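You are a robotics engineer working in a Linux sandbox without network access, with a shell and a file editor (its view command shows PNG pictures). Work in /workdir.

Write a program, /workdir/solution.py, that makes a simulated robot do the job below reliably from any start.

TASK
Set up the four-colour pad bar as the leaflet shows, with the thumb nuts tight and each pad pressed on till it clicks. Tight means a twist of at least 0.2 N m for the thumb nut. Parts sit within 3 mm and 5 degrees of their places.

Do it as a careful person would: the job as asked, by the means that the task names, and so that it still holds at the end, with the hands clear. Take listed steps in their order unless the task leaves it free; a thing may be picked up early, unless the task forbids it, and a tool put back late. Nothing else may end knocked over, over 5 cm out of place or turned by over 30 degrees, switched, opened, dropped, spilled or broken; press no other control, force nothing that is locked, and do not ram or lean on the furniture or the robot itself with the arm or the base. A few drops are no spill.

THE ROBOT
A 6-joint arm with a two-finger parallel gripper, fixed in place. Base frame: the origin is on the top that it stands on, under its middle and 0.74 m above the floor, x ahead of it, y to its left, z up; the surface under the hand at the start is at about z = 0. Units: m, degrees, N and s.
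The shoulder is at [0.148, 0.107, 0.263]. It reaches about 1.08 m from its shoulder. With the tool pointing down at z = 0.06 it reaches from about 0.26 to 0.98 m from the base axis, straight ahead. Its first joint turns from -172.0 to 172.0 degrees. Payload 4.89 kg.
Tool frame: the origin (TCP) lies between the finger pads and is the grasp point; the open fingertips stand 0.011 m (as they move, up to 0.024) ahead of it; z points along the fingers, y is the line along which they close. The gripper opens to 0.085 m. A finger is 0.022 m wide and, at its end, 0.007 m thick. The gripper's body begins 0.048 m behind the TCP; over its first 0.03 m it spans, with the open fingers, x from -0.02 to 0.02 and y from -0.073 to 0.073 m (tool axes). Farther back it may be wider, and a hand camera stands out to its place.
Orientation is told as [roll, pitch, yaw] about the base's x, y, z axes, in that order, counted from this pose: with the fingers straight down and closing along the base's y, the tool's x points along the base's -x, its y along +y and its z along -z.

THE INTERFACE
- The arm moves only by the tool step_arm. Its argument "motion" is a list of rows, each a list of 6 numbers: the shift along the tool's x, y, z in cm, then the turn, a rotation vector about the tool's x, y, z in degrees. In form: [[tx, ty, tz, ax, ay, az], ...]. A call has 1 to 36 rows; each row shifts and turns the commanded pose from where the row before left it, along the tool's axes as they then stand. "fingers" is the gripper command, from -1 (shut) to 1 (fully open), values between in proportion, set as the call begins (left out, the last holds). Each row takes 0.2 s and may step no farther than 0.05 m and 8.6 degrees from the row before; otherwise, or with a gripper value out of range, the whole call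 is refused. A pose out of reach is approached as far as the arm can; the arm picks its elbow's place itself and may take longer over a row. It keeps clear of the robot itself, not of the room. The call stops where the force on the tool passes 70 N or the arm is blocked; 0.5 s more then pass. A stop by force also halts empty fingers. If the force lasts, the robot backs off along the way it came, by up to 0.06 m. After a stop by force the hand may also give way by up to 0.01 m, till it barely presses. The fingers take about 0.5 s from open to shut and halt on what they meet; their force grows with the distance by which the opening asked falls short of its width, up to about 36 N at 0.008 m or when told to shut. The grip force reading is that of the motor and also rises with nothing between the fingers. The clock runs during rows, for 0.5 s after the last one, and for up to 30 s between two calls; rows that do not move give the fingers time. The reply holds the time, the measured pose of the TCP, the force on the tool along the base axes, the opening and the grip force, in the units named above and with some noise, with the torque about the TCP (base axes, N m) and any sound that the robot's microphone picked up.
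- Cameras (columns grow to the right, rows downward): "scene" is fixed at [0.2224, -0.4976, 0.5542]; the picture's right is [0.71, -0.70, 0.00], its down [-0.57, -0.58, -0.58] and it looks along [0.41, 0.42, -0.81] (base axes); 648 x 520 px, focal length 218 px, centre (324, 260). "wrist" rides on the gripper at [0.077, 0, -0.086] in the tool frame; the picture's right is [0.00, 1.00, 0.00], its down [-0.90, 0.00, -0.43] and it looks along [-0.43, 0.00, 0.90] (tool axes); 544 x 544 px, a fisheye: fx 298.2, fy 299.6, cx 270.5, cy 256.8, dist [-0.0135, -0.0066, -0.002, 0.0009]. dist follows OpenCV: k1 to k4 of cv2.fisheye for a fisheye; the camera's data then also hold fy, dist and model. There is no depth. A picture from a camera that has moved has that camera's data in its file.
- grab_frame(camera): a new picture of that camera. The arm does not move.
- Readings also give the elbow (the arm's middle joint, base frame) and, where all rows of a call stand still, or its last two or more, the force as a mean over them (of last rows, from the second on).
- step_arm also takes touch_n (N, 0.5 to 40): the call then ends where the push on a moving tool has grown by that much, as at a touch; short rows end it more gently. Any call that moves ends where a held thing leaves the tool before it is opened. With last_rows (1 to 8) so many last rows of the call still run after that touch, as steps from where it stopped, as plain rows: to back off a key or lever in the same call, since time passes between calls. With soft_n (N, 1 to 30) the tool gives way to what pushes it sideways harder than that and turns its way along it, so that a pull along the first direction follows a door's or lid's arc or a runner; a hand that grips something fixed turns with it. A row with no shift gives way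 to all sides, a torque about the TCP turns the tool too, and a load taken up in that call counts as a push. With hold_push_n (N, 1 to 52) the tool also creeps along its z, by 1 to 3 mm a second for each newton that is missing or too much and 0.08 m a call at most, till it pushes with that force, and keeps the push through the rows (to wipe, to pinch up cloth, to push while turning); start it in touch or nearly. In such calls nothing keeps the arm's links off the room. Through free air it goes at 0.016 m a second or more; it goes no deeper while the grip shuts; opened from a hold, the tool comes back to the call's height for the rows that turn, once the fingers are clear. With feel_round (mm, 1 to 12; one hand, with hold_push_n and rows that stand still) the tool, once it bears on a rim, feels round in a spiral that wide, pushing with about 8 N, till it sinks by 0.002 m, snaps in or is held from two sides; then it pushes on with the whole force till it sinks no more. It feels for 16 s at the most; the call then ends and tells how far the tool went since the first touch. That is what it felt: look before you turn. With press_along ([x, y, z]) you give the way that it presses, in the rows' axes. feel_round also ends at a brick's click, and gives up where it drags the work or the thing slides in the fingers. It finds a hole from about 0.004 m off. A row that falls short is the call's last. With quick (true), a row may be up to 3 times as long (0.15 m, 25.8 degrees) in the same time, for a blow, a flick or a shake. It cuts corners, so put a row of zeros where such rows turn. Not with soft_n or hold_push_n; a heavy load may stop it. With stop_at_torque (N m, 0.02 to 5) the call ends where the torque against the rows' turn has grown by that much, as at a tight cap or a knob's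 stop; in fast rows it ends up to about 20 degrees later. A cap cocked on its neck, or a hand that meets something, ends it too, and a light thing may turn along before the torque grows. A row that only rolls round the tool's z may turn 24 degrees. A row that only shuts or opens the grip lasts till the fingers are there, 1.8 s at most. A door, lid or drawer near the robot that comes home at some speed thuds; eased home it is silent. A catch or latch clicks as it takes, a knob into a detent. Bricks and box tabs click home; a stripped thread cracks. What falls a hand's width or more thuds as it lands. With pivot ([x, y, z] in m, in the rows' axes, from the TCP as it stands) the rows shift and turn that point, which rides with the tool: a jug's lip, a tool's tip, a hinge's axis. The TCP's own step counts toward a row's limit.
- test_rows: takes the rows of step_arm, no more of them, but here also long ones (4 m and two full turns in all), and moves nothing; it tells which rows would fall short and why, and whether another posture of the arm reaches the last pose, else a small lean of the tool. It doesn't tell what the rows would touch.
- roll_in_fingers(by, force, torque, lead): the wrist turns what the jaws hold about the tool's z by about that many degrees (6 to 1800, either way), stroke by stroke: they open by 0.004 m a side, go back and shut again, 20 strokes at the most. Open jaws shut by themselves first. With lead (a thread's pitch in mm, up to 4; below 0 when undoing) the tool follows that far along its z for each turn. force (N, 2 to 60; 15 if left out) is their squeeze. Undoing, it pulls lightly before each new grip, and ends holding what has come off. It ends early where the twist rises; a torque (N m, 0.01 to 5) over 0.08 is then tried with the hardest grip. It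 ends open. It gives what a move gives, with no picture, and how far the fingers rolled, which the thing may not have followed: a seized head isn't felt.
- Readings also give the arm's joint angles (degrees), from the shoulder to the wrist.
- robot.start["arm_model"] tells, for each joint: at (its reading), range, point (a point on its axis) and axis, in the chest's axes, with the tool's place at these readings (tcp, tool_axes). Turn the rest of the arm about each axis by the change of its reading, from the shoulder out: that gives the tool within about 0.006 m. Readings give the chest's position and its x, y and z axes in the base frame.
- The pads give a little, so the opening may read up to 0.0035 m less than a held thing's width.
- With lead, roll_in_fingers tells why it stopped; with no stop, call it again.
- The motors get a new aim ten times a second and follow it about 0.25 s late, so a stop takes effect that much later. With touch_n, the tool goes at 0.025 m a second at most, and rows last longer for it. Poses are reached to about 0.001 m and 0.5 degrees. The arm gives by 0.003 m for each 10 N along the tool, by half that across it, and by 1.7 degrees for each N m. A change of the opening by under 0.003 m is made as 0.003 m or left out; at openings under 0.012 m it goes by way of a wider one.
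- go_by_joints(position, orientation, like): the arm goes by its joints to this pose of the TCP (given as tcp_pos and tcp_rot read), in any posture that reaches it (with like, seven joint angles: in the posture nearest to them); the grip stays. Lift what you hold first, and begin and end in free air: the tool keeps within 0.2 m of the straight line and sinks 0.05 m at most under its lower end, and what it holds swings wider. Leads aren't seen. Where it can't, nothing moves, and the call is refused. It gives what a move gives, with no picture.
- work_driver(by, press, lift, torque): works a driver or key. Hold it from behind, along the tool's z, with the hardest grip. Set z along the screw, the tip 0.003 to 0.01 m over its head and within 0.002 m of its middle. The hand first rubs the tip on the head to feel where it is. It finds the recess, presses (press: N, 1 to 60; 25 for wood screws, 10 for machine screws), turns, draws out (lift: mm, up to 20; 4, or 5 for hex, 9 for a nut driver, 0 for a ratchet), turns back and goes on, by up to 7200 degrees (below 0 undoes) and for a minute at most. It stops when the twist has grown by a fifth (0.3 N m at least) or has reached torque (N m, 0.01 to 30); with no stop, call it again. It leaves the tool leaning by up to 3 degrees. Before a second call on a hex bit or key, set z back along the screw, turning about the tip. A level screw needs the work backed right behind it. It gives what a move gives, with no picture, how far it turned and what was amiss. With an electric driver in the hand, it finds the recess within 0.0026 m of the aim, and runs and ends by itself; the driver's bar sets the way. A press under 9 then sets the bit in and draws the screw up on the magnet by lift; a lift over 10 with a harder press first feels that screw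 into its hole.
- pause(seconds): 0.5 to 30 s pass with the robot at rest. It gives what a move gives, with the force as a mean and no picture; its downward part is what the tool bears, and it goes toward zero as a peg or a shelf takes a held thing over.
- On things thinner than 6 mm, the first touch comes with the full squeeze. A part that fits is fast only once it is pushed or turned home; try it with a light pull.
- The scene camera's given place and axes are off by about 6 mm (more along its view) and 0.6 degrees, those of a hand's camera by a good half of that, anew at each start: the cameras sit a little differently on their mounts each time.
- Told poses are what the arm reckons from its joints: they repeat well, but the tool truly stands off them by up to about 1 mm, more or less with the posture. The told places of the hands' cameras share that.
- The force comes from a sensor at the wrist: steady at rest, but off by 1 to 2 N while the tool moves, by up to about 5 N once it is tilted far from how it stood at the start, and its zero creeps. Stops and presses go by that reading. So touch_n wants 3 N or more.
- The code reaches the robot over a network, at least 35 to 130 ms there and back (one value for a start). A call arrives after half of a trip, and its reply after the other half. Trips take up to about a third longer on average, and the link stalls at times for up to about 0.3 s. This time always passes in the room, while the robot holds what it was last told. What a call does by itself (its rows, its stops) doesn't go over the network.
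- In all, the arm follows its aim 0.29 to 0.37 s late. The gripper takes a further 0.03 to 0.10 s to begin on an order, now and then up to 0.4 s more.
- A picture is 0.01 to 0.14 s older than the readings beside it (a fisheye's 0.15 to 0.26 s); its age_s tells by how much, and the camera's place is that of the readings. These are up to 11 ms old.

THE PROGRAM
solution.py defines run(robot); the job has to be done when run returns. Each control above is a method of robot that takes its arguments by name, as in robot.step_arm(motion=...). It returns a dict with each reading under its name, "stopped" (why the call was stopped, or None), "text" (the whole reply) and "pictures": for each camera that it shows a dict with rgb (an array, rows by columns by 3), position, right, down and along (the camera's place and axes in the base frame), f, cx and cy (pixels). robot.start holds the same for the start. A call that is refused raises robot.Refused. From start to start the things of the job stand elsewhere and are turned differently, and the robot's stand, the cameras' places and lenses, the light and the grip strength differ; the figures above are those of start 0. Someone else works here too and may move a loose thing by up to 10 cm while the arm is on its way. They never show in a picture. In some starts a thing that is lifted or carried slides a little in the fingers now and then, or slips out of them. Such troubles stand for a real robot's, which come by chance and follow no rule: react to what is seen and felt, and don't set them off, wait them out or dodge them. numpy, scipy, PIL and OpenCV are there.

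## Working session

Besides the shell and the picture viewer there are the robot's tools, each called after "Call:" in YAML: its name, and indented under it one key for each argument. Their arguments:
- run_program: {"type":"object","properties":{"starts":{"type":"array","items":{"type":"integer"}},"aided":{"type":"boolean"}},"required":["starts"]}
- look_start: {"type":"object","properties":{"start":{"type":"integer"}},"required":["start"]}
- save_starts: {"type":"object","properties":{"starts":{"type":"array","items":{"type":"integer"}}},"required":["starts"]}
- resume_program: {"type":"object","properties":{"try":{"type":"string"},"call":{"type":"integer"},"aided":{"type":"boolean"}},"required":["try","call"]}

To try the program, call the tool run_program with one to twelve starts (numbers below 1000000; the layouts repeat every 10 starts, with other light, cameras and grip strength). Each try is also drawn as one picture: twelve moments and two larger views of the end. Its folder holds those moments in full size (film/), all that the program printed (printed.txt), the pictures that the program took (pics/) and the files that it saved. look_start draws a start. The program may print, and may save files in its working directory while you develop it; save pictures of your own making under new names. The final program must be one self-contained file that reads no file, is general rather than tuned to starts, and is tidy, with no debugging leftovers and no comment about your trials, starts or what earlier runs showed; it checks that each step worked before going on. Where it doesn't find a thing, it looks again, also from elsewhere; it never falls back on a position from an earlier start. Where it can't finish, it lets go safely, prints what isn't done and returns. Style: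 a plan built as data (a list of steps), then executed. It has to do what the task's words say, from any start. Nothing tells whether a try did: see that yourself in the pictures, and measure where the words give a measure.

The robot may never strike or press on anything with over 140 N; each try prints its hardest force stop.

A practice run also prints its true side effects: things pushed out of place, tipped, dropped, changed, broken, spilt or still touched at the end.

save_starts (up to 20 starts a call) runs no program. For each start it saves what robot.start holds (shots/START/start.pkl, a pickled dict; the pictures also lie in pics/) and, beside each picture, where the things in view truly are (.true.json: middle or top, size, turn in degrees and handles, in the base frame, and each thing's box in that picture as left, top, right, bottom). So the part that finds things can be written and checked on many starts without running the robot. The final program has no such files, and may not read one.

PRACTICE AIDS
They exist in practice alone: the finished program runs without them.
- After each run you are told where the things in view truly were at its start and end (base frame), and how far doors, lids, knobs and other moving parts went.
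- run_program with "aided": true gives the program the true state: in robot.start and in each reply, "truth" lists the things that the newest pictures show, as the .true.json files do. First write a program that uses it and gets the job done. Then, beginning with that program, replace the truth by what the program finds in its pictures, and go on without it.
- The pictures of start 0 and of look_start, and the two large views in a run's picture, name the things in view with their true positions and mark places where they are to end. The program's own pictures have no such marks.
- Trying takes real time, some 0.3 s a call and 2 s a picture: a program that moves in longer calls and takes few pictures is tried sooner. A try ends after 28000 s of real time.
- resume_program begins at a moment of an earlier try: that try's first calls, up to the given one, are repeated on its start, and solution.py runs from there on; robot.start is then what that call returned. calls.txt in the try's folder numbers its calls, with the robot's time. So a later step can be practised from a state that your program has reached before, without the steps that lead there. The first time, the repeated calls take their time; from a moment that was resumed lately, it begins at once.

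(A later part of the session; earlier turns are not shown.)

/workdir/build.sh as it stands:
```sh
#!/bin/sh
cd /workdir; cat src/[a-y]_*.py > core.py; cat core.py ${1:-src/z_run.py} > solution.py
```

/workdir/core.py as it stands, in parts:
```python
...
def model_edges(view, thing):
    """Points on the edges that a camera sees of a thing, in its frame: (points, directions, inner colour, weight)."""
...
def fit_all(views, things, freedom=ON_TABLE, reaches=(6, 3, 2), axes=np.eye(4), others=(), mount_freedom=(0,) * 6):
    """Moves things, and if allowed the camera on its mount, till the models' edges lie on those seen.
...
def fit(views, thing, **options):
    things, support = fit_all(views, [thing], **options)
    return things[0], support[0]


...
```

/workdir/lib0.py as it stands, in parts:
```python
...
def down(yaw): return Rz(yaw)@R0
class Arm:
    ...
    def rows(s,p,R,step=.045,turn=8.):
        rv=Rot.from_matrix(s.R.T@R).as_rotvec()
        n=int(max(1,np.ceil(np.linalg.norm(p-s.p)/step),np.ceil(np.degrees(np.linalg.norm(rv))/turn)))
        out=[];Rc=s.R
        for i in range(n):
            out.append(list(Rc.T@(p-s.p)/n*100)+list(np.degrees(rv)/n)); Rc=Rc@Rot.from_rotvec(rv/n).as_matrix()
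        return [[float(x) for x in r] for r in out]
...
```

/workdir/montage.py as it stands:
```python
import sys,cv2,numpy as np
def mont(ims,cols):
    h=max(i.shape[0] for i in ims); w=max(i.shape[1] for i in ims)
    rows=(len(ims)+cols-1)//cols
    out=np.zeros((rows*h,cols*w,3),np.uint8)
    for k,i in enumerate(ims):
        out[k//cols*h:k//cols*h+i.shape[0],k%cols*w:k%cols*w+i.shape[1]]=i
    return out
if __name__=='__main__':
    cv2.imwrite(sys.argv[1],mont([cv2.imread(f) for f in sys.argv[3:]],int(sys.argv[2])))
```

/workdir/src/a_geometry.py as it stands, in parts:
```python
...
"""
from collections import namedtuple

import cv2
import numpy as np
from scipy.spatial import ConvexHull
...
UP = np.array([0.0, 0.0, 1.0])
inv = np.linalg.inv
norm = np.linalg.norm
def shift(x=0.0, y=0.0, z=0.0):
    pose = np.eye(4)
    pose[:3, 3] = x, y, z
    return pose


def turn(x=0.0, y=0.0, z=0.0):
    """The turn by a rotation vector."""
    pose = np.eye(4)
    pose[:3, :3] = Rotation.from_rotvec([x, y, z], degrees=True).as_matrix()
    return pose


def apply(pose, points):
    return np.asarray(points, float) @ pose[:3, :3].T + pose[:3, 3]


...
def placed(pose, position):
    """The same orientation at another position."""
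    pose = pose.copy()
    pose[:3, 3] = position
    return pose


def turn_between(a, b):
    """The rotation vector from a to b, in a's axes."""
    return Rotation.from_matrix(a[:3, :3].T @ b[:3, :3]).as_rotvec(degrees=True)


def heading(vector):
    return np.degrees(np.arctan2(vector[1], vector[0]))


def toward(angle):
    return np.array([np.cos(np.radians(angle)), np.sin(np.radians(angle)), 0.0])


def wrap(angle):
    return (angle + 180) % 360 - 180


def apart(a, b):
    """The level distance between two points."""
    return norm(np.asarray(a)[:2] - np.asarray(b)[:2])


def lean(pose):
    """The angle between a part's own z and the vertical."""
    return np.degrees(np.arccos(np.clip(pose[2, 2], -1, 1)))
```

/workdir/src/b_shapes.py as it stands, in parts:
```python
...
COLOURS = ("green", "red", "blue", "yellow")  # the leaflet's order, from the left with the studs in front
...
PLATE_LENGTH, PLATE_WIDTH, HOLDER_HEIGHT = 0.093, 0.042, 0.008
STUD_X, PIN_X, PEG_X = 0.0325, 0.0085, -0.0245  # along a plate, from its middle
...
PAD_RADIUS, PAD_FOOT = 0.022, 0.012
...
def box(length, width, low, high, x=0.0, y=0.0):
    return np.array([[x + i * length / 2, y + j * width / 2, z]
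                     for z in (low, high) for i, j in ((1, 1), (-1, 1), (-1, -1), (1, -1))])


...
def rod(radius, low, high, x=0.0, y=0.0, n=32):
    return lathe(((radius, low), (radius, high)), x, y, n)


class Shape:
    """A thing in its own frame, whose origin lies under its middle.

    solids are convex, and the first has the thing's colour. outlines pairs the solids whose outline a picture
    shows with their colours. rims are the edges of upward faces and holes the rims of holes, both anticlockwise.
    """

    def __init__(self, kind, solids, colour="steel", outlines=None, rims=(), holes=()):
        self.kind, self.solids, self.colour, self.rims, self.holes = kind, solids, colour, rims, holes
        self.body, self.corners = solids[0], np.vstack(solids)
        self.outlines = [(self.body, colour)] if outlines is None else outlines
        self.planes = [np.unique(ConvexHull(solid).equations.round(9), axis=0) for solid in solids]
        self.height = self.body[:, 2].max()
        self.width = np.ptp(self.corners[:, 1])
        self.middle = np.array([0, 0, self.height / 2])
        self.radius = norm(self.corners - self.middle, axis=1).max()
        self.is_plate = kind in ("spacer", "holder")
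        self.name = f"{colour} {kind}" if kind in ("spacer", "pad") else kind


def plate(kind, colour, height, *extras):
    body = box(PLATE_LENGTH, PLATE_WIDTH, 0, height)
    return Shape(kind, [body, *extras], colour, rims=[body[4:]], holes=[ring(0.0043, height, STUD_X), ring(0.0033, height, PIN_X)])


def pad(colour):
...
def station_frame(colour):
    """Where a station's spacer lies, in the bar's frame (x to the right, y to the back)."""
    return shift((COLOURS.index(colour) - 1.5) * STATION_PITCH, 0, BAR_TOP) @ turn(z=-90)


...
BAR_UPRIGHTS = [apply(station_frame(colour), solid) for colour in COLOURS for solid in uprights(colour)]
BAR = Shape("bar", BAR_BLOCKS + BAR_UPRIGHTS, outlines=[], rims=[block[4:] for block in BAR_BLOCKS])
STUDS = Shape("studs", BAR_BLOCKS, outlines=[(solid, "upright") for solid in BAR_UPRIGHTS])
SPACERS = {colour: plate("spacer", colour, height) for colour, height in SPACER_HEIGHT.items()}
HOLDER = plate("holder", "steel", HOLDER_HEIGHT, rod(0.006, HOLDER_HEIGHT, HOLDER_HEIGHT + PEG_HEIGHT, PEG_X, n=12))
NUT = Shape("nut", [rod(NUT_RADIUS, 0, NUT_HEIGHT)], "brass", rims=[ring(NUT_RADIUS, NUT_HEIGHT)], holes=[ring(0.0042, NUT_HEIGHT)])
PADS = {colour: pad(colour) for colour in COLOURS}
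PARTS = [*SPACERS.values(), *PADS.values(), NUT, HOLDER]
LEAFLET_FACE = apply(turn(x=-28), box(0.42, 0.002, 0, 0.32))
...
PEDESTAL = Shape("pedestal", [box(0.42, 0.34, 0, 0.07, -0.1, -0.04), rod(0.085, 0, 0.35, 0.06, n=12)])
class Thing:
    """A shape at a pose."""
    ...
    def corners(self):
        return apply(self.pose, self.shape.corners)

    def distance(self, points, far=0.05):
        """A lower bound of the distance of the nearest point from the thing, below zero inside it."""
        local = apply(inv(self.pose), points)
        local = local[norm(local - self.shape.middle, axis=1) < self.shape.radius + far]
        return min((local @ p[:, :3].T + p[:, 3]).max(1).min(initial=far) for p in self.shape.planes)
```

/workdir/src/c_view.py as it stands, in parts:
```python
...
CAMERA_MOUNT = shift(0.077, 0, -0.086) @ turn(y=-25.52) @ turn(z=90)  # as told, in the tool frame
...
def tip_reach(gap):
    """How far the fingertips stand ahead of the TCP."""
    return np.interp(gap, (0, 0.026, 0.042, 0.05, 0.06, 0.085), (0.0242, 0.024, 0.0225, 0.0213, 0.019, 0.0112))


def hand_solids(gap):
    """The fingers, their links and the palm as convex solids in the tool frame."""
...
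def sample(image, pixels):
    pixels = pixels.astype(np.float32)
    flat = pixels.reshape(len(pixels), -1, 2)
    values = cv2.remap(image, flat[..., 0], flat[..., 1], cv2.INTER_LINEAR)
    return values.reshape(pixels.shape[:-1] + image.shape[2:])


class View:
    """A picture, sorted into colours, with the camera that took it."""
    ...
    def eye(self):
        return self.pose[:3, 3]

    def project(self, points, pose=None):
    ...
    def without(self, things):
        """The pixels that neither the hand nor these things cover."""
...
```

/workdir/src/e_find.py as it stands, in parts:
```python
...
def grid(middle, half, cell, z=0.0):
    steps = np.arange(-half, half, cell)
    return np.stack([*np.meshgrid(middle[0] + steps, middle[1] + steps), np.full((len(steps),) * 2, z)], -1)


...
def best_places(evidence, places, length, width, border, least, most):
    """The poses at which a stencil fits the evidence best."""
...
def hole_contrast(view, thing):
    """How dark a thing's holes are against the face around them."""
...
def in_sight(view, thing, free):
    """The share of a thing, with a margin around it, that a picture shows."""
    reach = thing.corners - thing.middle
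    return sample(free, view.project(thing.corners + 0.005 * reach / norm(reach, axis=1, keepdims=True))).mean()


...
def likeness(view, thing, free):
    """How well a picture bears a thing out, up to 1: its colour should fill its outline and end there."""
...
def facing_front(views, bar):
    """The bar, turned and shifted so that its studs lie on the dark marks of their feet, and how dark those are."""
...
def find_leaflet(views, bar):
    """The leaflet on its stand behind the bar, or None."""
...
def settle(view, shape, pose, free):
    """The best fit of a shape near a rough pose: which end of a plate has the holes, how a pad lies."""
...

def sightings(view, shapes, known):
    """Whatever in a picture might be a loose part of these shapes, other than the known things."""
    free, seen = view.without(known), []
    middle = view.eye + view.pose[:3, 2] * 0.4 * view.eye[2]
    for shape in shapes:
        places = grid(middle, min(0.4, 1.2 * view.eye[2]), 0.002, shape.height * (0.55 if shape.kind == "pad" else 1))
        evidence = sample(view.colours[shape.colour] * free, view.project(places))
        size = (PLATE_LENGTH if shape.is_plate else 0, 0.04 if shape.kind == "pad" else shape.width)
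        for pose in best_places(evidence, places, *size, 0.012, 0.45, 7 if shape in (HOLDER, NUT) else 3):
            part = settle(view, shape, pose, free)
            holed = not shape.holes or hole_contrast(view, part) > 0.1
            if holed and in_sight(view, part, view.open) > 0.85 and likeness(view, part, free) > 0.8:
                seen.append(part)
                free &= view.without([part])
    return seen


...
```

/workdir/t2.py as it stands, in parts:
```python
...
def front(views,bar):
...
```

```bash
cd /workdir && python3 - <<'E'
p='/workdir/src/e_find.py'; s=open(p).read()
s=s[:s.index('def sightings')]+'''def sightings(view, shape, known):
    """Whatever in a picture might be a loose part of this shape, other than the known things."""
    free = view.without(known)
    middle = view.eye + view.pose[:3, 2] * 0.4 * view.eye[2]
    places = grid(middle, min(0.4, 1.2 * view.eye[2]), 0.003 if shape.is_plate else 0.002,
                  shape.height * (0.55 if shape.kind == "pad" else 1))
    evidence = sample(view.colours[shape.colour] * free, view.project(places))
    size = (PLATE_LENGTH if shape.is_plate else 0, 0.04 if shape.kind == "pad" else shape.width)
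    for pose in best_places(evidence, places, *size, 0.012, 0.45, 7 if shape in (HOLDER, NUT) else 3):
        part = settle(view, shape, pose, free)
        holed = not shape.holes or hole_contrast(view, part) > 0.1
        if holed and in_sight(view, part, view.open) > 0.85 and likeness(view, part, free) > 0.8:
            yield part


def find_parts(views, wanted, known):
    """Loose parts that the pictures agree on, other than the known things; wanted tells how many of each shape."""
    parts = []
    for shape, count in wanted.items():
        for view in views:
            if sum(part.shape is shape for part in parts) >= count:
                break
            for part in sightings(view, shape, known + parts):
                witnesses = [other for other in views if in_sight(other, part, other.open) > 0.85]
                part, _ = fit(witnesses, part, reaches=(4, 2))
                alone = all(other.distance([part.middle]) > 0.004 for other in known + parts)
                if alone and np.median([likeness(other, part, other.open) for other in witnesses]) > 0.75:
                    parts.append(part)
    return parts
'''
open(p,'w').write(s)
E
cat > src/f_arm.py <<'E'


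# ---------------------------------------------------------------- the arm

SHOULDER = np.array([0.06, 0.0, 0.263])
SIDE_OFFSET, KNUCKLE_OFFSET, WRIST_BACK = 0.134, 0.100, 0.242
MOST_STRETCH, MOST_SPIN, LEAST_RADIUS = 0.803, 166.0, 0.27
FULL_OPENING = 0.085
STILL = [0.0] * 6
Posture = namedtuple("Posture", "spin stretch radius wrist knuckle side")


class Setback(Exception):
    """Something did not go as it should, so that the step has to be tried afresh."""


def pointing_down(position, facing):
    """The tool's pose with the fingers straight down and the camera toward a heading."""
    return shift(*position) @ turn(z=facing) @ turn(x=180)


def raised(pose, height):
    return shift(z=height) @ pose


def unspun(position, along):
    """The tool's pose with the last joint at zero, and the direction of the elbow's axis."""
    wrist = position - WRIST_BACK * along - SHOULDER
    side = toward(heading(wrist) + 90 - np.degrees(np.arcsin(min(SIDE_OFFSET / norm(wrist[:2]), 1))))
    inward = np.cross(side, along)
    inward /= norm(inward)
    pose = shift(*position)
    pose[:3, :3] = np.array([inward, np.cross(along, inward), along]).T
    return pose, side


def posture(tool):
    """How the arm stands when the tool is at a pose."""
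    zero, side = unspun(tool[:3, 3], tool[:3, 2])
    wrist, knuckle = apply(zero, [[0, 0, -WRIST_BACK], [KNUCKLE_OFFSET, 0, -WRIST_BACK]])
    spin = heading(zero[:3, :3].T @ tool[:3, 0])
    return Posture(spin, norm(knuckle - SIDE_OFFSET * side - SHOULDER), apart(wrist, SHOULDER), wrist, knuckle, side)


def in_reach(tool):
    stand = posture(tool)
    return abs(stand.spin) < MOST_SPIN and stand.stretch < MOST_STRETCH and stand.radius > LEAST_RADIUS


def within_reach(tool):
    """The nearest pose that the arm reaches, along the line from its base and about the tool's axis."""
    outward = toward(heading(tool[:3, 3] - SHOULDER))
    for _ in range(100):
        stand = posture(tool)
        if stand.radius > LEAST_RADIUS + 0.04 and stand.stretch < MOST_STRETCH - 0.005:
            break
        tool = shift(*outward * (0.01 if stand.radius < 0.5 else -0.01)) @ tool
    return tool @ turn(z=np.clip(stand.spin, 2 - MOST_SPIN, MOST_SPIN - 2) - stand.spin)


def way(start, goal, step=0.035, swing=7.0):
    """Poses from start to goal, evenly and gently, round the arm's base and without winding up its last joint."""
    spins = posture(start).spin, posture(goal).spin
    rotation = turn_between(start, goal)
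    direct = abs(spins[1] - spins[0]) < 45 and norm(rotation) < 45
    keep_off = min(apart(start[:3, 3], SHOULDER), apart(goal[:3, 3], SHOULDER), 0.4)

    def pose_at(share):
        position = (1 - share) * start[:3, 3] + share * goal[:3, 3]
        position += toward(heading(position - SHOULDER)) * max(keep_off - apart(position, SHOULDER), 0)
        if direct:
            return placed(start @ turn(*rotation * share), position)
        along = (1 - share) * start[:3, 2] + share * goal[:3, 2]
        return unspun(position, along / norm(along))[0] @ turn(z=(1 - share) * spins[0] + share * spins[1])

    shares = np.linspace(0, 1, 2 if apart(start[:3, 3], goal[:3, 3]) < 0.03 and direct else 25)
    poses = [pose_at(share) for share in shares]
    efforts = [max(norm(a[:3, 3] - b[:3, 3]) / step, norm(turn_between(a, b)) / swing) + 1e-9 for a, b in zip(poses, poses[1:])]
    count = int(np.ceil(sum(efforts)))
    paces = np.cumsum([0.5] + [1.0] * (count - 1) + [0.5] if count > 1 else [1.0])
    return [pose_at(share) for share in np.interp(paces * sum(efforts) / paces[-1], np.cumsum([0] + efforts), shares)]


def rows_along(start, poses):
    return [[*(100 * (inv(a) @ b)[:3, 3]).tolist(), *turn_between(a, b).tolist()] for a, b in zip([start] + poses, poses)]


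class Arm:
    """The robot's controls in terms of poses. Every move starts from where the tool is measured to be."""

    def __init__(self, robot):
        self.robot, self.reply = robot, robot.start

    @property
    def pose(self):
        pose = shift(*self.reply["tcp_pos"])
        pose[:3, :3] = Rotation.from_euler("xyz", self.reply["tcp_rot"], degrees=True).as_matrix()
        return pose @ turn(y=180)

    @property
    def gap(self):
        return self.reply["finger_gap"]

    @property
    def force(self):
        return np.array(self.reply.get("mean force", self.reply["wrist_force"]))

    def step(self, rows, **options):
        """Runs rows, in as many calls as it takes, and tells why they stopped, if they did."""
        for first in range(0, len(rows), 36):
            self.reply = self.robot.step_arm(motion=rows[first:first + 36], **options)
            trace(self, options)
            if self.reply["stopped"]:
                return self.reply["stopped"]
        return None

    def follow(self, poses, **options):
        return self.step(rows_along(self.pose, poses) + [STILL] * 2, **options)

    def go(self, *goals, exact=False, **options):
        """Moves freely through some poses."""
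        poses = [self.pose]
        for goal in goals:
            poses += way(poses[-1], goal)
        stop = self.follow(poses[1:], **options)
        miss = norm(self.pose[:3, 3] - goals[-1][:3, 3])
        if stop or miss > 0.01:
            raise Setback(f"a move fell short by {miss:.3f} m ({stop})")
        if miss > (0.0002 if exact else 0.002) or exact and norm(turn_between(self.pose, goals[-1])) > 0.2:
            self.follow([goals[-1]])

    def feel_down(self, height, force, step=0.004):
        """Lowers the tool by a height unless it meets something first; tells how much of the height is left."""
        goal = raised(self.pose, -height)
        self.follow(way(self.pose, goal, step), touch_n=force)
        return self.pose[2, 3] - goal[2, 3]

    def press(self, force, rows, **options):
        """Runs rows while the tool pushes downward."""
        return self.step(rows, hold_push_n=force, press_along=(-self.pose[2, :3]).tolist(), **options)

    def fingers(self, opening):
        self.step([STILL] * 3, fingers=finger_command(opening))

    def can_go(self, *goals):
        """Whether the arm gets through some poses without meeting the robot or the end of a joint."""
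        poses = [self.pose]
        for goal in goals:
            poses += way(poses[-1], goal, 0.15, 40)
        return "would fall short" not in self.robot.test_rows(motion=rows_along(self.pose, poses[1:][-36:]))

    def picture(self, camera="wrist"):
        return self.robot.grab_frame(camera=camera)["pictures"][camera]


def finger_command(opening):
    return float(np.clip(2 * opening / FULL_OPENING - 1, -1, 1))


def surface(solid, spacing):
    """Points along the edges and across the faces of a convex solid."""
    pairs = {tuple(sorted(pair)) for a, b, c in ConvexHull(solid).simplices for pair in ((a, b), (b, c), (a, c))}
    return np.vstack([np.linspace(solid[a], solid[b], int(norm(solid[a] - solid[b]) / spacing) + 2) for a, b in pairs])


@lru_cache
def hand_model(millimetres):
    """For an opening: points on the fingers and on the rest of the hand, and the whole as a shape."""
    solids = hand_solids(millimetres / 1000) + [box(0.075, 0.06, -0.13, -0.07, 0.0675), rod(0.046, -0.19, -0.08, n=8)]
    fingers = np.vstack([surface(solid, 0.004) for solid in solids[:2]])
    return fingers, np.vstack([surface(solid, 0.015) for solid in solids[2:]]), Shape("hand", solids)


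def clearance(tool, opening, things, load=None):
    """How near the hand, the wrist and a load (a thing in the tool's frame) come to some things and the table."""
    fingers, rest, hand = hand_model(round(1000 * opening))
    stand = posture(tool)
    joints = np.array([stand.wrist, stand.knuckle, stand.knuckle + 0.03 * stand.side, stand.knuckle - SIDE_OFFSET * stand.side])
    rest = apply(tool, rest)
    points = np.vstack([apply(tool, fingers), rest])
    if load:
        points = np.vstack([points, apply(tool @ load.pose, load.shape.skin)])
    gaps = [0.05, rest[:, 2].min() - 0.003, joints[:, 2].min() - 0.07]
    for thing in things:
        if apart(thing.middle, tool[:3, 3]) < thing.shape.radius + 0.15 + 0.3 * norm(tool[:2, 2]):
            gaps.append(thing.distance(points))
        gaps.append(thing.distance(joints, 0.12) - 0.07)
        if thing.shape is BAR:
            gaps.append(Thing(hand, tool).distance(apply(thing.pose, BAR_TIPS)) - 0.004)
    return min(gaps)
E
python3 - <<'E'
p='/workdir/src/f_arm.py'; s=open(p).read()
a=s.index('def surface('); b=s.index('@lru_cache'); surf=s[a:b]; s=s[:a]+s[b:]
open(p,'w').write(s)
p='/workdir/src/b_shapes.py'; s=open(p).read()
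s=s.replace('class Shape:',surf+'class Shape:')
s=s.replace('''else kind


def plate''','''else kind

    @cached_property
    def skin(self):
        return np.vstack([surface(solid, 0.008) for solid in self.solids]) if self.is_plate else self.corners


def plate''')
s=s.replace('STUDS = ','BAR_TIPS = np.array([solid[solid[:, 2] == solid[:, 2].max()].mean(0) for solid in BAR_UPRIGHTS])\nSTUDS = ')
s=s.replace('PARTS = [*SPACERS.values(), *PADS.values(), NUT, HOLDER]','KIT = {**dict.fromkeys([*SPACERS.values(), *PADS.values()], 1), NUT: 4, HOLDER: 4}')
open(p,'w').write(s)
p='/workdir/src/a_geometry.py'; s=open(p).read()
s=s.replace('from collections import namedtuple\n','from collections import namedtuple\nfrom functools import cached_property, lru_cache\nfrom itertools import product\n')
open(p,'w').write(s)
E
cat > src/g_bench.py <<'E'


# ---------------------------------------------------------------- what is known of the table

SURVEY_HEIGHT, TABLE_CELL = 0.33, 0.005
MOUNT_FREEDOM = (0.004,) * 3 + (0.5,) * 3


class Bench:
    """The things on the table, as the hand's camera has seen them."""

    def __init__(self, arm):
        self.arm, self.mount = arm, CAMERA_MOUNT
        self.bar = self.table = None
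        self.fixtures = [Thing(PEDESTAL, np.eye(4))]
        self.loose, self.fitted, self.stations = [], {}, {}

    def things(self, but=None):
        return [thing for thing in self.fixtures + self.loose + list(self.fitted.values()) if thing is not but]

    def known(self, but=None):
        """The things that may be masked in a picture."""
        return [thing for thing in self.things(but) if thing.shape is not PEDESTAL]

    def view(self):
        return View(self.arm.picture(), self.mount, self.arm.gap)

    def travel(self, goal, load=None, opening=None, exact=False):
        """Goes up, across and down to a pose, as low as is safe."""
        start, gap, things = self.arm.pose, max(self.arm.gap, opening or 0), self.things()
        lowest = max(start[2, 3], goal[2, 3])
        for height in np.arange(lowest, max(lowest, SURVEY_HEIGHT) + 0.01, 0.02):
            up, over = (within_reach(raised(pose, height - pose[2, 3])) if height > 0.2 else raised(pose, height - pose[2, 3])
                        for pose in (start, goal))
            margin = min(0.015, *(clearance(pose, gap, things, load) - 0.002 for pose in (start, goal)))
            if all(clearance(pose, gap, things, load) > margin for pose in way(up, over, 0.02, 10)):
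                break
        stops = [pose for pose, end in ((up, start), (over, goal)) if norm(pose[:3, 3] - end[:3, 3]) > 0.003] + [goal]
        self.arm.go(*stops, exact=exact, **({} if opening is None else {"fingers": finger_command(opening)}))

    def look_down(self, position, facing):
        self.travel(within_reach(pointing_down(position, facing)), opening=FULL_OPENING)
        return self.view()

    def look_along_bar(self, places, height):
        """Pictures from places in the bar's frame, out with the camera toward its back and home with it toward its front."""
        back = heading(self.bar.pose[:, 1])
        return [self.look_down(apply(self.bar.pose, [x, y, height]), back + side)
                for side, order in ((0, 1), (180, -1)) for x, y in places(side)[::order]]

    def overview(self):
        return self.look_along_bar(lambda side: [(x, -0.06) for x in (-0.27, 0, 0.27)], SURVEY_HEIGHT)

    def find_bar(self):
        """Finds the bar in the start's pictures or else from round about, and checks it from above."""
        def candidates():
            yield find_bar(View(self.arm.robot.start["pictures"]["scene"]))
            yield find_bar(self.look_down([*self.arm.pose[:2, 3], SURVEY_HEIGHT], heading(self.arm.pose[:, 0])))
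            for bearing in (0, -50, -100, -150, 50, 100, 150):
                yield find_bar(self.look_down(SHOULDER * [1, 1, 0] + 0.55 * toward(bearing) + UP * SURVEY_HEIGHT, bearing + 180))

        for bar in filter(None, candidates()):
            if 0.25 < apart(bar.middle, SHOULDER) < 1.0:
                view = self.look_down([*bar.middle[:2], SURVEY_HEIGHT], heading(SHOULDER - bar.middle))
                bar = find_bar(view)
                bar, marks = facing_front([view], bar) if bar else (None, 0)
                note("bar marks", marks)
                if marks > 0.12:
                    return bar
        raise Setback("the bar was not found")

    def calibrate(self, views, things, reaches):
        """Finds how the camera truly sits on the hand."""
        things, support = fit_all(views, things, reaches=reaches, mount_freedom=MOUNT_FREEDOM)
        self.mount = inv(views[0].tool) @ views[0].pose
        note("mount", (self.mount - CAMERA_MOUNT)[:3, 3] * 1000, turn_between(CAMERA_MOUNT, self.mount), np.array(support))
        return things

    def survey(self):
        """Finds the bar, the leaflet, the free table and the parts, and measures the camera and the studs."""
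        self.bar = self.find_bar()
        views = self.overview()
        spacers = [next(chain(*(sightings(view, shape, [self.bar]) for view in views)), None) for shape in SPACERS.values()]
        self.calibrate(views, [*filter(None, spacers)], (10, 6, 3, 2))
        self.bar, _ = facing_front(views, fit(views, self.bar)[0])
        self.fixtures = [self.fixtures[0], self.bar, *filter(None, [find_leaflet(views, self.bar)])]
        self.loose = find_parts(views, KIT, self.known())
        self.map_table(views)

        stations = [station_frame(colour)[0, 3] for colour in COLOURS]
        close = self.look_along_bar(lambda side: [(x, 0.02 if side else -0.04) for x in stations], 0.13)
        plates = [part for part in self.loose if part.shape.is_plate]
        target = min(plates, key=lambda part: abs(apart(part.middle, SHOULDER) - 0.55) + (part.shape is HOLDER), default=self.bar)
        near = [self.look_down(target.middle + UP * height, heading(SHOULDER - target.middle) + angle)
                for angle, height in ((-135, 0.12), (-45, 0.17), (45, 0.12), (135, 0.17))]
        studs, _ = fit(close, Thing(STUDS, self.bar.pose), reaches=(6, 4, 2))
        studs, *fits = self.calibrate(close + near + views, [studs] + plates, (4, 3, 2, 2))
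        for part, better in zip([self.bar] + plates, [studs] + fits):
            part.pose = better.pose
        note("studs z", fit(close, studs, freedom=(.01, .01, .01, 0, 0, 10), reaches=(3, 2))[0].pose[2, 3])
        for k, colour in enumerate(COLOURS):
            local, support = fit([close[k], close[-1 - k]], studs, freedom=(0.001, 0.001, 0, 0, 0, 0), reaches=(2, 2))
            note(colour, "station", (inv(studs.pose) @ local.pose)[:2, 3] * 1000, support)
            self.stations[colour] = local.pose @ station_frame(colour)

    def map_table(self, views):
        """For each place, how far it lies inside the bare table, with the parts counted as table."""
        self.places = grid(self.bar.middle, 0.8, TABLE_CELL)
        votes = sum(sample(view.colours["table"] * view.open, view.project(self.places)) for view in views)
        bare = cv2.morphologyEx((votes > 0.9).astype(np.uint8), cv2.MORPH_OPEN, np.ones((3, 3)))
        bare = cv2.morphologyEx(bare, cv2.MORPH_CLOSE, cv2.getStructuringElement(cv2.MORPH_ELLIPSE, (15, 15)))
        self.table = cv2.distanceTransform(bare, cv2.DIST_L2, 5) * TABLE_CELL

    def inside_table(self, points):
        return sample(self.table, (np.atleast_2d(points) - self.places[0, 0])[:, :2] / TABLE_CELL)

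    def missing(self):
        """How many parts of each shape are not accounted for."""
        counts = {shape: count - sum(thing.shape is shape for thing in self.things()) for shape, count in KIT.items()}
        return {shape: count for shape, count in counts.items() if count > 0}

    def update(self, view, chief=None):
        """Checks the loose parts that a picture shows well, above all the chief one, and finds those that have moved."""
        for part in list(self.loose):
            free = view.without([thing for thing in self.known(part) if apart(thing.middle, part.middle) < 0.09])
            slant = apart(part.middle, view.eye) / view.eye[2]
            if part is chief or slant < 0.9 and in_sight(view, part, view.open) > 0.9 and in_sight(view, part, free) > 0.7:
                freedom = (0.01, 0.01, 0, 0, 0, 10)
                better, support = fit([view], part, freedom=freedom, reaches=(8, 4, 2, 2))
                alike = likeness(view, better, free)
                if part is chief:
                    note("look", part.shape.name, (better.middle - part.middle) * 1000, support, alike)
                if alike > 0.75 and support > 0.4:
                    part.pose = better.pose
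                elif part is chief or likeness(view, part, free) < 0.4:
                    note("gone", part.shape.name, part.middle, support, alike)
                    self.loose.remove(part)
        self.loose += find_parts([view], self.missing(), self.known())

    def parts(self, shape, near=None):
        """The loose parts of a shape; looks for them if none is known, first where one was last seen."""
        def searches():
            if near is not None:
                yield [self.look_down([*near[:2], 0.25], heading(SHOULDER - near) + angle) for angle in (-80, 80)]
            yield self.overview()
            yield self.look_along_bar(lambda side: [(x, -0.17 if side else 0.03) for x in (-0.4, -0.2, 0, 0.2, 0.4)], 0.24)

        looks = searches()
        while not any(part.shape is shape for part in self.loose):
            views = next(looks, None)
            if views is None:
                raise Setback(f"no {shape.name} was found")
            self.loose += find_parts(views, self.missing(), self.known())
        return [part for part in self.loose if part.shape is shape]
E
sed -i 's/from itertools import product/from itertools import chain, product/' src/a_geometry.py
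cat > src/h_handle.py <<'E'


# ---------------------------------------------------------------- taking and moving parts

Grip = namedtuple("Grip", "tool opening frame cost")
FINGER_HALF, LEAST_CLEARANCE = 0.011, 0.0015


def is_lying(part):
    return lean(part.pose) > 45


def finger_pose(frame, width, spot, floor, tilt):
    """The tool pose that pinches a spot at some height over a level frame, with the fingers just clear of a floor.

    The camera is toward the frame's x, and a tilt above zero raises it.
    """
    sine, cosine = abs(np.sin(np.radians(tilt))), np.cos(np.radians(tilt))
    inset = min((spot - floor) / (sine + cosine), FINGER_HALF)
    aside = (FINGER_HALF - inset) * min(abs(tilt) / 45, 1)
    depth = (spot - floor - (FINGER_HALF - aside) * sine) / cosine
    return frame @ shift(z=spot) @ turn(x=180) @ turn(y=tilt) @ shift(np.sign(tilt) * aside, 0, depth - tip_reach(width))


def grips(part, tilts, righting=False):
    """The ways to take a part, the best first. A grip's frame is the level one in which the part will be set down."""
    shape, frame = part.shape, part.pose
    facings, slides, floors, spot = range(0, 360, 15), (0,), (0.0015,), 0.007
    if shape.is_plate:
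        facings, slides = (0, 180), (0, -0.012, 0.012, -0.024, 0.024)
        floors = (0.0015, 0.0075) if shape.height > 0.01 else floors
    elif is_lying(part):
        facings = (0, 180)
        if not righting:
            foot = apply(part.pose, [0, 0, PAD_FOOT / 2])
            frame, floors, spot = shift(*foot[:2]) @ turn(z=heading(part.pose[:, 2])), (0.01,), foot[2]
    found = []
    for facing, slide, floor, tilt, spare in product(facings, slides, floors, tilts, (0.016, 0.007)):
        tool = finger_pose(frame @ shift(slide) @ turn(z=facing), shape.width, max(spot, floor + 0.004), floor, tilt)
        if tool[2, 2] < -0.3 and in_reach(tool):
            stand = posture(tool)
            cost = (abs(tilt) / 15 + 60 * abs(slide) + 200 * floor + (spare < 0.01) + 0.5 * (shape.is_plate and facing > 0)
                    + abs(stand.spin) / 400 + 30 * max(stand.stretch - 0.77, 0) + 20 * max(0.33 - stand.radius, 0))
            found.append(Grip(tool, shape.width + spare, frame, cost))
    return sorted(found, key=lambda grip: grip.cost)


def clear_grips(candidates, things):
    """Those grips that keep clear of other things, with the roomier ones moved forward."""
    waiting = []
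    for grip in candidates:
        while waiting and waiting[0].cost <= grip.cost:
            yield waiting.pop(0)
        room = clearance(grip.tool, grip.opening, things)
        if room > LEAST_CLEARANCE:
            waiting.append(grip._replace(cost=grip.cost + 300 * max(0.008 - room, 0)))
            waiting.sort(key=lambda other: other.cost)
    yield from waiting


def hover(grip, part):
    return raised(grip.tool, part.corners[:, 2].max() + 0.035)


class Handler:
    """Picks, carries and sets down loose parts."""

    def __init__(self, arm, bench):
        self.arm, self.bench = arm, bench
        self.load = None  # the held part, in the tool's frame

    def choose(self, part, candidates):
        """The best of some grips that is clear and that the arm can get to."""
        for grip in islice(clear_grips(candidates, self.bench.things(part)), 12):
            if posture(grip.tool).radius > 0.45 or self.arm.can_go(raised(grip.tool, 0.15), grip.tool):
                return grip
        return None

    def pick(self, part, grip):
        """Looks at a part from just above, takes it and lifts it a little."""
        arm, bench = self.arm, self.bench
        held = inv(part.pose) @ grip.tool
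        for _ in range(3):
            bench.travel(hover(grip, part), opening=grip.opening)
            bench.update(bench.view(), part)
            if part not in bench.loose:
                raise Setback(f"the {part.shape.name} is no longer where it was")
            tool = part.pose @ held
            settled = apart(tool[:3, 3], grip.tool[:3, 3]) < 0.008
            grip = grip._replace(tool=tool)
            if clearance(tool, grip.opening, bench.things(part)) < LEAST_CLEARANCE / 3 or not in_reach(tool):
                raise Setback(f"the grip on the {part.shape.name} is not clear")
            if settled:
                break
        height = part.corners[:, 2].max() + 0.008
        arm.go(raised(grip.tool, height), exact=True)
        if arm.feel_down(arm.pose[2, 3] - grip.tool[2, 3], 5) > 0.002:
            arm.go(hover(grip, part))
            raise Setback(f"the fingers met something on the way to the {part.shape.name}")
        arm.fingers(0)
        if not self.holds(part.shape):
            arm.fingers(grip.opening)
            arm.go(hover(grip, part))
            raise Setback(f"the fingers did not shut on the {part.shape.name}")
        bench.loose.remove(part)
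        self.load = Thing(part.shape, inv(arm.pose) @ part.pose)
        arm.go(raised(arm.pose, 0.02))

    def holds(self, shape):
        return -0.0045 < self.arm.gap - shape.width < 0.002

    def check_load(self):
        """Measures how the held part sits in the fingers."""
        shape = self.load.shape
        if not self.holds(shape):
            raise Setback(f"the {shape.name} has slipped out")
        view = self.bench.view()
        freedom = (0.005, 0.0003, 0.003, 0.3, 5, 0.3 if shape.is_plate else 0)
        seen, support = fit([view], Thing(shape, view.tool @ self.load.pose), freedom=freedom, reaches=(16, 8, 4, 2, 2), axes=view.tool)
        pose = inv(view.tool) @ seen.pose
        note("in hand", shape.name, (pose - self.load.pose)[:3, 3] * 1000, turn_between(self.load.pose, pose), support, self.arm.gap)
        keep_picture(view, [seen], "hand")
        if support > 0.4:
            self.load.pose = pose

    def release(self):
        """Opens the fingers a little and draws them up; gives the part as it was left."""
        part = Thing(self.load.shape, self.arm.pose @ self.load.pose)
        self.arm.fingers(part.shape.width + 0.012)
        self.load = None
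        self.arm.go(raised(self.arm.pose, part.shape.height + 0.035))
        return part
E
sed -i 's/from itertools import chain, product/from itertools import chain, islice, product/' src/a_geometry.py
cat > src/x_debug.py <<'E'


import pickle
np.set_printoptions(precision=2, suppress=True, linewidth=200)
COUNTER = [0]
def note(*a):
    print("  .", *[round(float(x), 3) if isinstance(x, (float, np.floating)) else x for x in a])
def trace(arm, options):
    r = arm.reply; COUNTER[0] += 1
    known = ('t','tcp_pos','tcp_rot','wrist_force','torque','finger_gap','grasp_force','joint angles','elbow','chest position','chest axes',"joints allow a turn about the tool's z of",'mean force')
    extra = [x[:230] for x in r['text'].split('\n') if x.split(':')[0] not in known and x.strip()]
    if extra or set(options) - {'fingers'}:
        print(f"    t{r['t']:.0f}", r['tcp_pos'], 'F', arm.force, 'T', r['torque'], 'gap', r['finger_gap'], {k: v for k, v in options.items() if k != 'press_along'}, *extra)
def keep_picture(view, things, name):
    im = cv2.resize(view.rgb.astype(np.uint8)[:, :, ::-1], None, fx=2, fy=2, interpolation=cv2.INTER_CUBIC)
    for t in things:
        for pts, ways, o, w in model_edges(view, t):
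            for u in view.project(apply(t.pose, pts)): cv2.circle(im, tuple(np.round(((u + .5) * 2 - .5) * 8).astype(int).tolist()), 6, (0, 0, 255) if o else (255, 0, 255), -1, shift=3)
    cv2.imwrite(f"k{COUNTER[0]:03d}_{name}.jpg", im)
    pickle.dump((dict(rgb=view.rgb.astype(np.uint8), pose=view.pose, tool=view.tool, open=view.open), [(t.shape.name, t.pose) for t in things]), open(f"k{COUNTER[0]:03d}_{name}.pkl", "wb"))
E
cat > e1.py <<'E'


def run(robot):
    arm = Arm(robot); bench = Bench(arm); h = Handler(arm, bench)
    bench.survey()
    note([p.shape.name for p in bench.loose], bench.bar.pose[:2, 3] * 1000)
    for colour, shape, up, dx in (("red", SPACERS["red"], 0, 0), ("red", HOLDER, .02, 0), ("red", NUT, .028, STUD_X), ("red", PADS["red"], .028, PEG_X)):
        print("==", shape.name)
        g, part = min([(g, p) for p in bench.parts(shape) for g in [h.choose(p, grips(p, (0,)))] if g], key=lambda x: x[0].cost)
        h.pick(part, g)
        h.check_load()
        target = bench.stations[colour] @ shift(dx, 0, up)
        tool = target @ inv(h.load.pose)
        if not shape.is_plate:
            h.load.pose = h.load.pose @ turn(z=wrap(heading(tool[:, 0]) - heading(bench.stations[colour][:, 0])))
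        bench.travel(raised(target @ inv(h.load.pose), 0.058 - up), h.load)
        h.check_load()
        arm.go(raised(target @ inv(h.load.pose), 0.054 - up), exact=True)
        left = arm.feel_down(0.058 - up, 4) - 0.004
        note("left", left * 1000)
        arm.step([STILL] * 3); note(arm.force)
        if shape is NUT:
            for k in range(4):
                arm.reply = robot.roll_in_fingers(by=1800, lead=1.25, torque=0.3); trace(arm, {})
                if 'torque' in str(arm.reply['stopped']) or arm.pose[2, 3] < (target @ inv(h.load.pose))[2, 3] + .001: break
        if shape.kind == "pad":
            arm.press(35, [STILL] * 10); note("left", (arm.pose @ h.load.pose - target)[2, 3] * 1000)
            arm.press(2, [STILL] * 5)
        p = h.release()
        bench.fitted[len(bench.fitted)] = p
        v = bench.view(); keep_picture(v, [Thing(shape, target)], "set")
E
./build.sh e1.py; python3 -c "import core"
```

```text
(no output)
```

Call:
run_program:
  starts: [2]

```text
start 2: the program ran to its end; ended at 242 s after 116 calls; force stops 0; side effects: none; picture: runs/006_start2/film.png
truly, at the start (base frame, m): spacer block middle [0.284, -0.164, 0.004], turned -82.0 degrees; pad holder middle [0.76, -0.189, 0.009], turned 179.0 degrees; spacer block middle [0.462, -0.255, 0.01], turned -52.0 degrees; pad holder middle [0.861, -0.008, 0.009], turned -179.0 degrees; spacer block middle [0.272, -0.028, 0.006], turned 3.0 degrees; pad holder middle [0.654, -0.168, 0.009], turned 39.0 degrees; spacer block middle [0.331, -0.28, 0.008], turned 21.0 degrees; pad holder middle [0.996, -0.112, 0.009], turned -82.0 degrees; thumb nut middle [0.398, 0.112, 0.007], turned -20.0 degrees; silicone pad middle [0.841, -0.132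, 0.02], turned 132.0 degrees; thumb nut middle [0.319, 0.069, 0.007], turned -91.0 degrees; silicone pad middle [0.459, -0.157, 0.022], turned 166.0 degrees; thumb nut middle [0.393, 0.031, 0.007], turned -155.0 degrees; silicone pad middle [0.354, -0.034, 0.026], turned 157.0 degrees; thumb nut middle [0.973, -0.28, 0.007], turned 105.0 degrees; silicone pad middle [0.619, -0.285, 0.024], turned 44.0 degrees
truly, at the end (base frame, m): spacer block middle [0.284, -0.164, 0.004], turned -82.0 degrees; pad holder middle [0.559, -0.044, 0.053], turned -1.0 degrees; spacer block middle [0.559, -0.044, 0.034], turned 0.0 degrees; pad holder middle [0.861, -0.008, 0.009], turned -179.0 degrees; spacer block middle [0.272, -0.028, 0.006], turned 3.0 degrees; pad holder middle [0.654, -0.168, 0.009], turned 39.0 degrees; spacer block middle [0.331, -0.28, 0.008], turned 21.0 degrees; pad holder middle [0.996, -0.112, 0.009], turned -82.0 degrees; thumb nut middle [0.54, -0.174, 0.007], turned -132.0 degrees; silicone pad middle [0.841, -0.132, 0.02], turned 132.0 degrees; thumb nut middle [0.319, 0.069, 0.007], turned -91.0 degrees; silicone pad middle [0.559, -0.031, 0.082], turned -44.0 degrees; thumb nut middle [0.393, 0.031, 0.007], turned -155.0 degrees; silicone pad middle [0.354, -0.034, 0.026], turned 157.0 degrees; thumb nut middle [0.973, -0.28, 0.007], turned 105.0 degrees; silicone pad middle [0.619, -0.285, 0.024], turned 44.0 degrees
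1, 0.01] gap 0.058 {'touch_n': 5}
  . in hand holder [-0.22  0.3  -1.15] [-0.08  0.26 -0.01] 1.0 0.042
  . in hand holder [0.02 0.02 0.1 ] [ 0.   -0.02 -0.01] 1.0 0.042
    t147 [0.5597, -0.0432, 0.0683] F [ 0.4 -0.2  1.1] T [-0.02, 0.02, 0.03] gap 0.042 {'touch_n': 4} stopped in row 11: the force on the tool changed by as much as was asked; the commanded pose now lies on the row's line, as far along as the tool got
  . left 3.3
  . [ 0.38 -0.29  0.83]
== nut
  . look nut [-0.75 -0.41  0.  ] 0.677 0.982
    t162 [0.3976, 0.1119, 0.0259] F [0.03 0.09 0.28] T [-0.02, -0.02, 0.02] gap 0.042 {'touch_n': 5}
  . in hand nut [-5.63 -0.08  7.19] [ 0.01 -1.09 -0.  ] 0.866 0.026
  . in hand nut [-2.74 -0.14  2.92] [-0.03  4.78  0.  ] 0.767 0.026
    t175 [0.5592, -0.0803, 0.0967] F [0.2 0.3 0.5] T [-0.07, 0.02, 0.02] gap 0.0256 {'touch_n': 4} stopped in row 7: the force on the tool changed by as much as was asked; the commanded pose now lies on the row's line, as far along as the tool got
  . left 9.7
  . [-0.04  0.45  0.02]
    t198 [0.5588, -0.0779, 0.0948] F [0.16 0.32 0.36] T [-0.09, 0.0, 0.0] gap 0.0 {} fingers rolled: 260.0 strokes: 2 stopped: the grip shut on nothing
    t200 [0.5588, -0.0779, 0.0948] F [0.21 0.26 0.21] T [-0.04, 0.0, -0.01] gap 0.0 {} fingers rolled: 0.0 strokes: 0 stopped: the jaws are shut, and hold nothing
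    t203 [0.5588, -0.0779, 0.0948] F [0.22 0.26 0.16] T [-0.01, 0.03, -0.01] gap 0.0 {} fingers rolled: 0.0 strokes: 0 stopped: the jaws are shut, and hold nothing
    t205 [0.5588, -0.0779, 0.0948] F [0.23 0.28 0.17] T [-0.04, 0.05, -0.02] gap 0.0 {} fingers rolled: 0.0 strokes: 0 stopped: the jaws are shut, and hold nothing
== red pad
  . look red pad [ 0.82 -0.7   0.  ] 0.6 1.0
    t219 [0.4598, -0.1568, 0.0239] F [0.01 0.27 0.42] T [-0.05, 0.0, 0.01] gap 0.0601 {'touch_n': 5}
  . in hand red pad [ -0.57   0.25 -12.88] [-20.08 -19.91  -0.  ] 0.898 0.044
  . in hand red pad [ 0.07 -0.03 -0.49] [-0.02  0.76 -0.02] 0.9 0.044
    t233 [0.56, -0.0148, 0.086] F [-0.2  1.2 -0.7] T [-0.13, -0.03, 0.02] gap 0.0437 {'touch_n': 4} stopped in row 3: the force on the tool changed by as much as was asked; the commanded pose now lies on the row's line, as far along as the tool got
  . left 24.2
  . [-0.24  1.13 -0.56]
    t237 [0.5603, -0.015, 0.0741] F [-3.99 -3.08 22.86] T [-0.48, 0.1, -0.06] gap 0.0424 {'hold_push_n': 35}
  . left 14.217
    t239 [0.5595, -0.0151, 0.0744] F [ 0.26 -0.6   6.25] T [-0.2, -0.03, 0.04] gap 0.0424 {'hold_push_n': 2}
```

```bash
cd /workdir/runs/006_start2 && head -22 printed.txt | cut -c1-220; ls k*.jpg; python3 ../../montage.py ../../v/a.png 4 k*.jpg; python3 -c "
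import cv2; im=cv2.imread('/workdir/v/a.png'); print(im.shape); cv2.imwrite('/workdir/v/a.png',cv2.resize(im,None,fx=1900/im.shape[1],fy=1900/im.shape[1],interpolation=cv2.INTER_AREA))"
```

```text
  . bar marks 0.592
  . mount [-1.99  1.44 -1.87] [0.11 0.06 0.15] [0.95 0.99 0.95 0.97]
  . mount [-1.83  0.44 -0.11] [0.07 0.14 0.18] [0.92 0.9  0.94 0.97 0.96 0.99 0.98 0.97 0.96]
  . studs z 0.001
  . green station [0.05 0.03] 0.929
  . red station [0.03 0.03] 0.923
  . blue station [-0.12  0.07] 0.956
  . yellow station [ 0.03 -0.17] 0.934
  . ['green spacer', 'red spacer', 'blue spacer', 'yellow spacer', 'green pad', 'red pad', 'blue pad', 'yellow pad', 'nut', 'nut', 'nut', 'nut', 'holder', 'holder', 'holder', 'holder'] [600.36 -43.53]
== red spacer
  . look red spacer [-0.51 -0.2  -0.  ] 1.0 1.0
    t100 [0.4619, -0.2544, 0.0242] F [-0.02 -0.08  0.23] T [0.0, 0.0, 0.01] gap 0.058 {'touch_n': 5}
  . in hand red spacer [0.18 0.02 0.94] [ 0.01  0.08 -0.03] 1.0 0.042
  . in hand red spacer [ 0.05  0.02 -0.04] [-0.   -0.05  0.01] 1.0 0.042
    t113 [0.5595, -0.0438, 0.0483] F [-0.1 -0.5  0.4] T [0.01, 0.07, 0.0] gap 0.042 {'touch_n': 4} stopped in row 17: the force on the tool changed by as much as was asked; the commanded pose now lies on the row's line, 
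  . left 0.5
  . [ 0.18 -0.24  0.42]
== holder
  . look holder [-0.32 -0.41 -0.  ] 1.0 0.99
    t130 [0.7608, -0.1897, 0.0244] F [ 0.12 -0.2   0.14] T [0.05, -0.01, 0.01] gap 0.058 {'touch_n': 5}
  . in hand holder [-0.22  0.3  -1.15] [-0.08  0.26 -0.01] 1.0 0.042
  . in hand holder [0.02 0.02 0.1 ] [ 0.   -0.02 -0.01] 1.0 0.042
k026_hand.jpg
k027_hand.jpg
k033_set.jpg
k039_hand.jpg
k040_hand.jpg
k046_set.jpg
k052_hand.jpg
k053_hand.jpg
k063_set.jpg
k069_hand.jpg
k070_hand.jpg
k078_set.jpg
(3264, 4352, 3)
```

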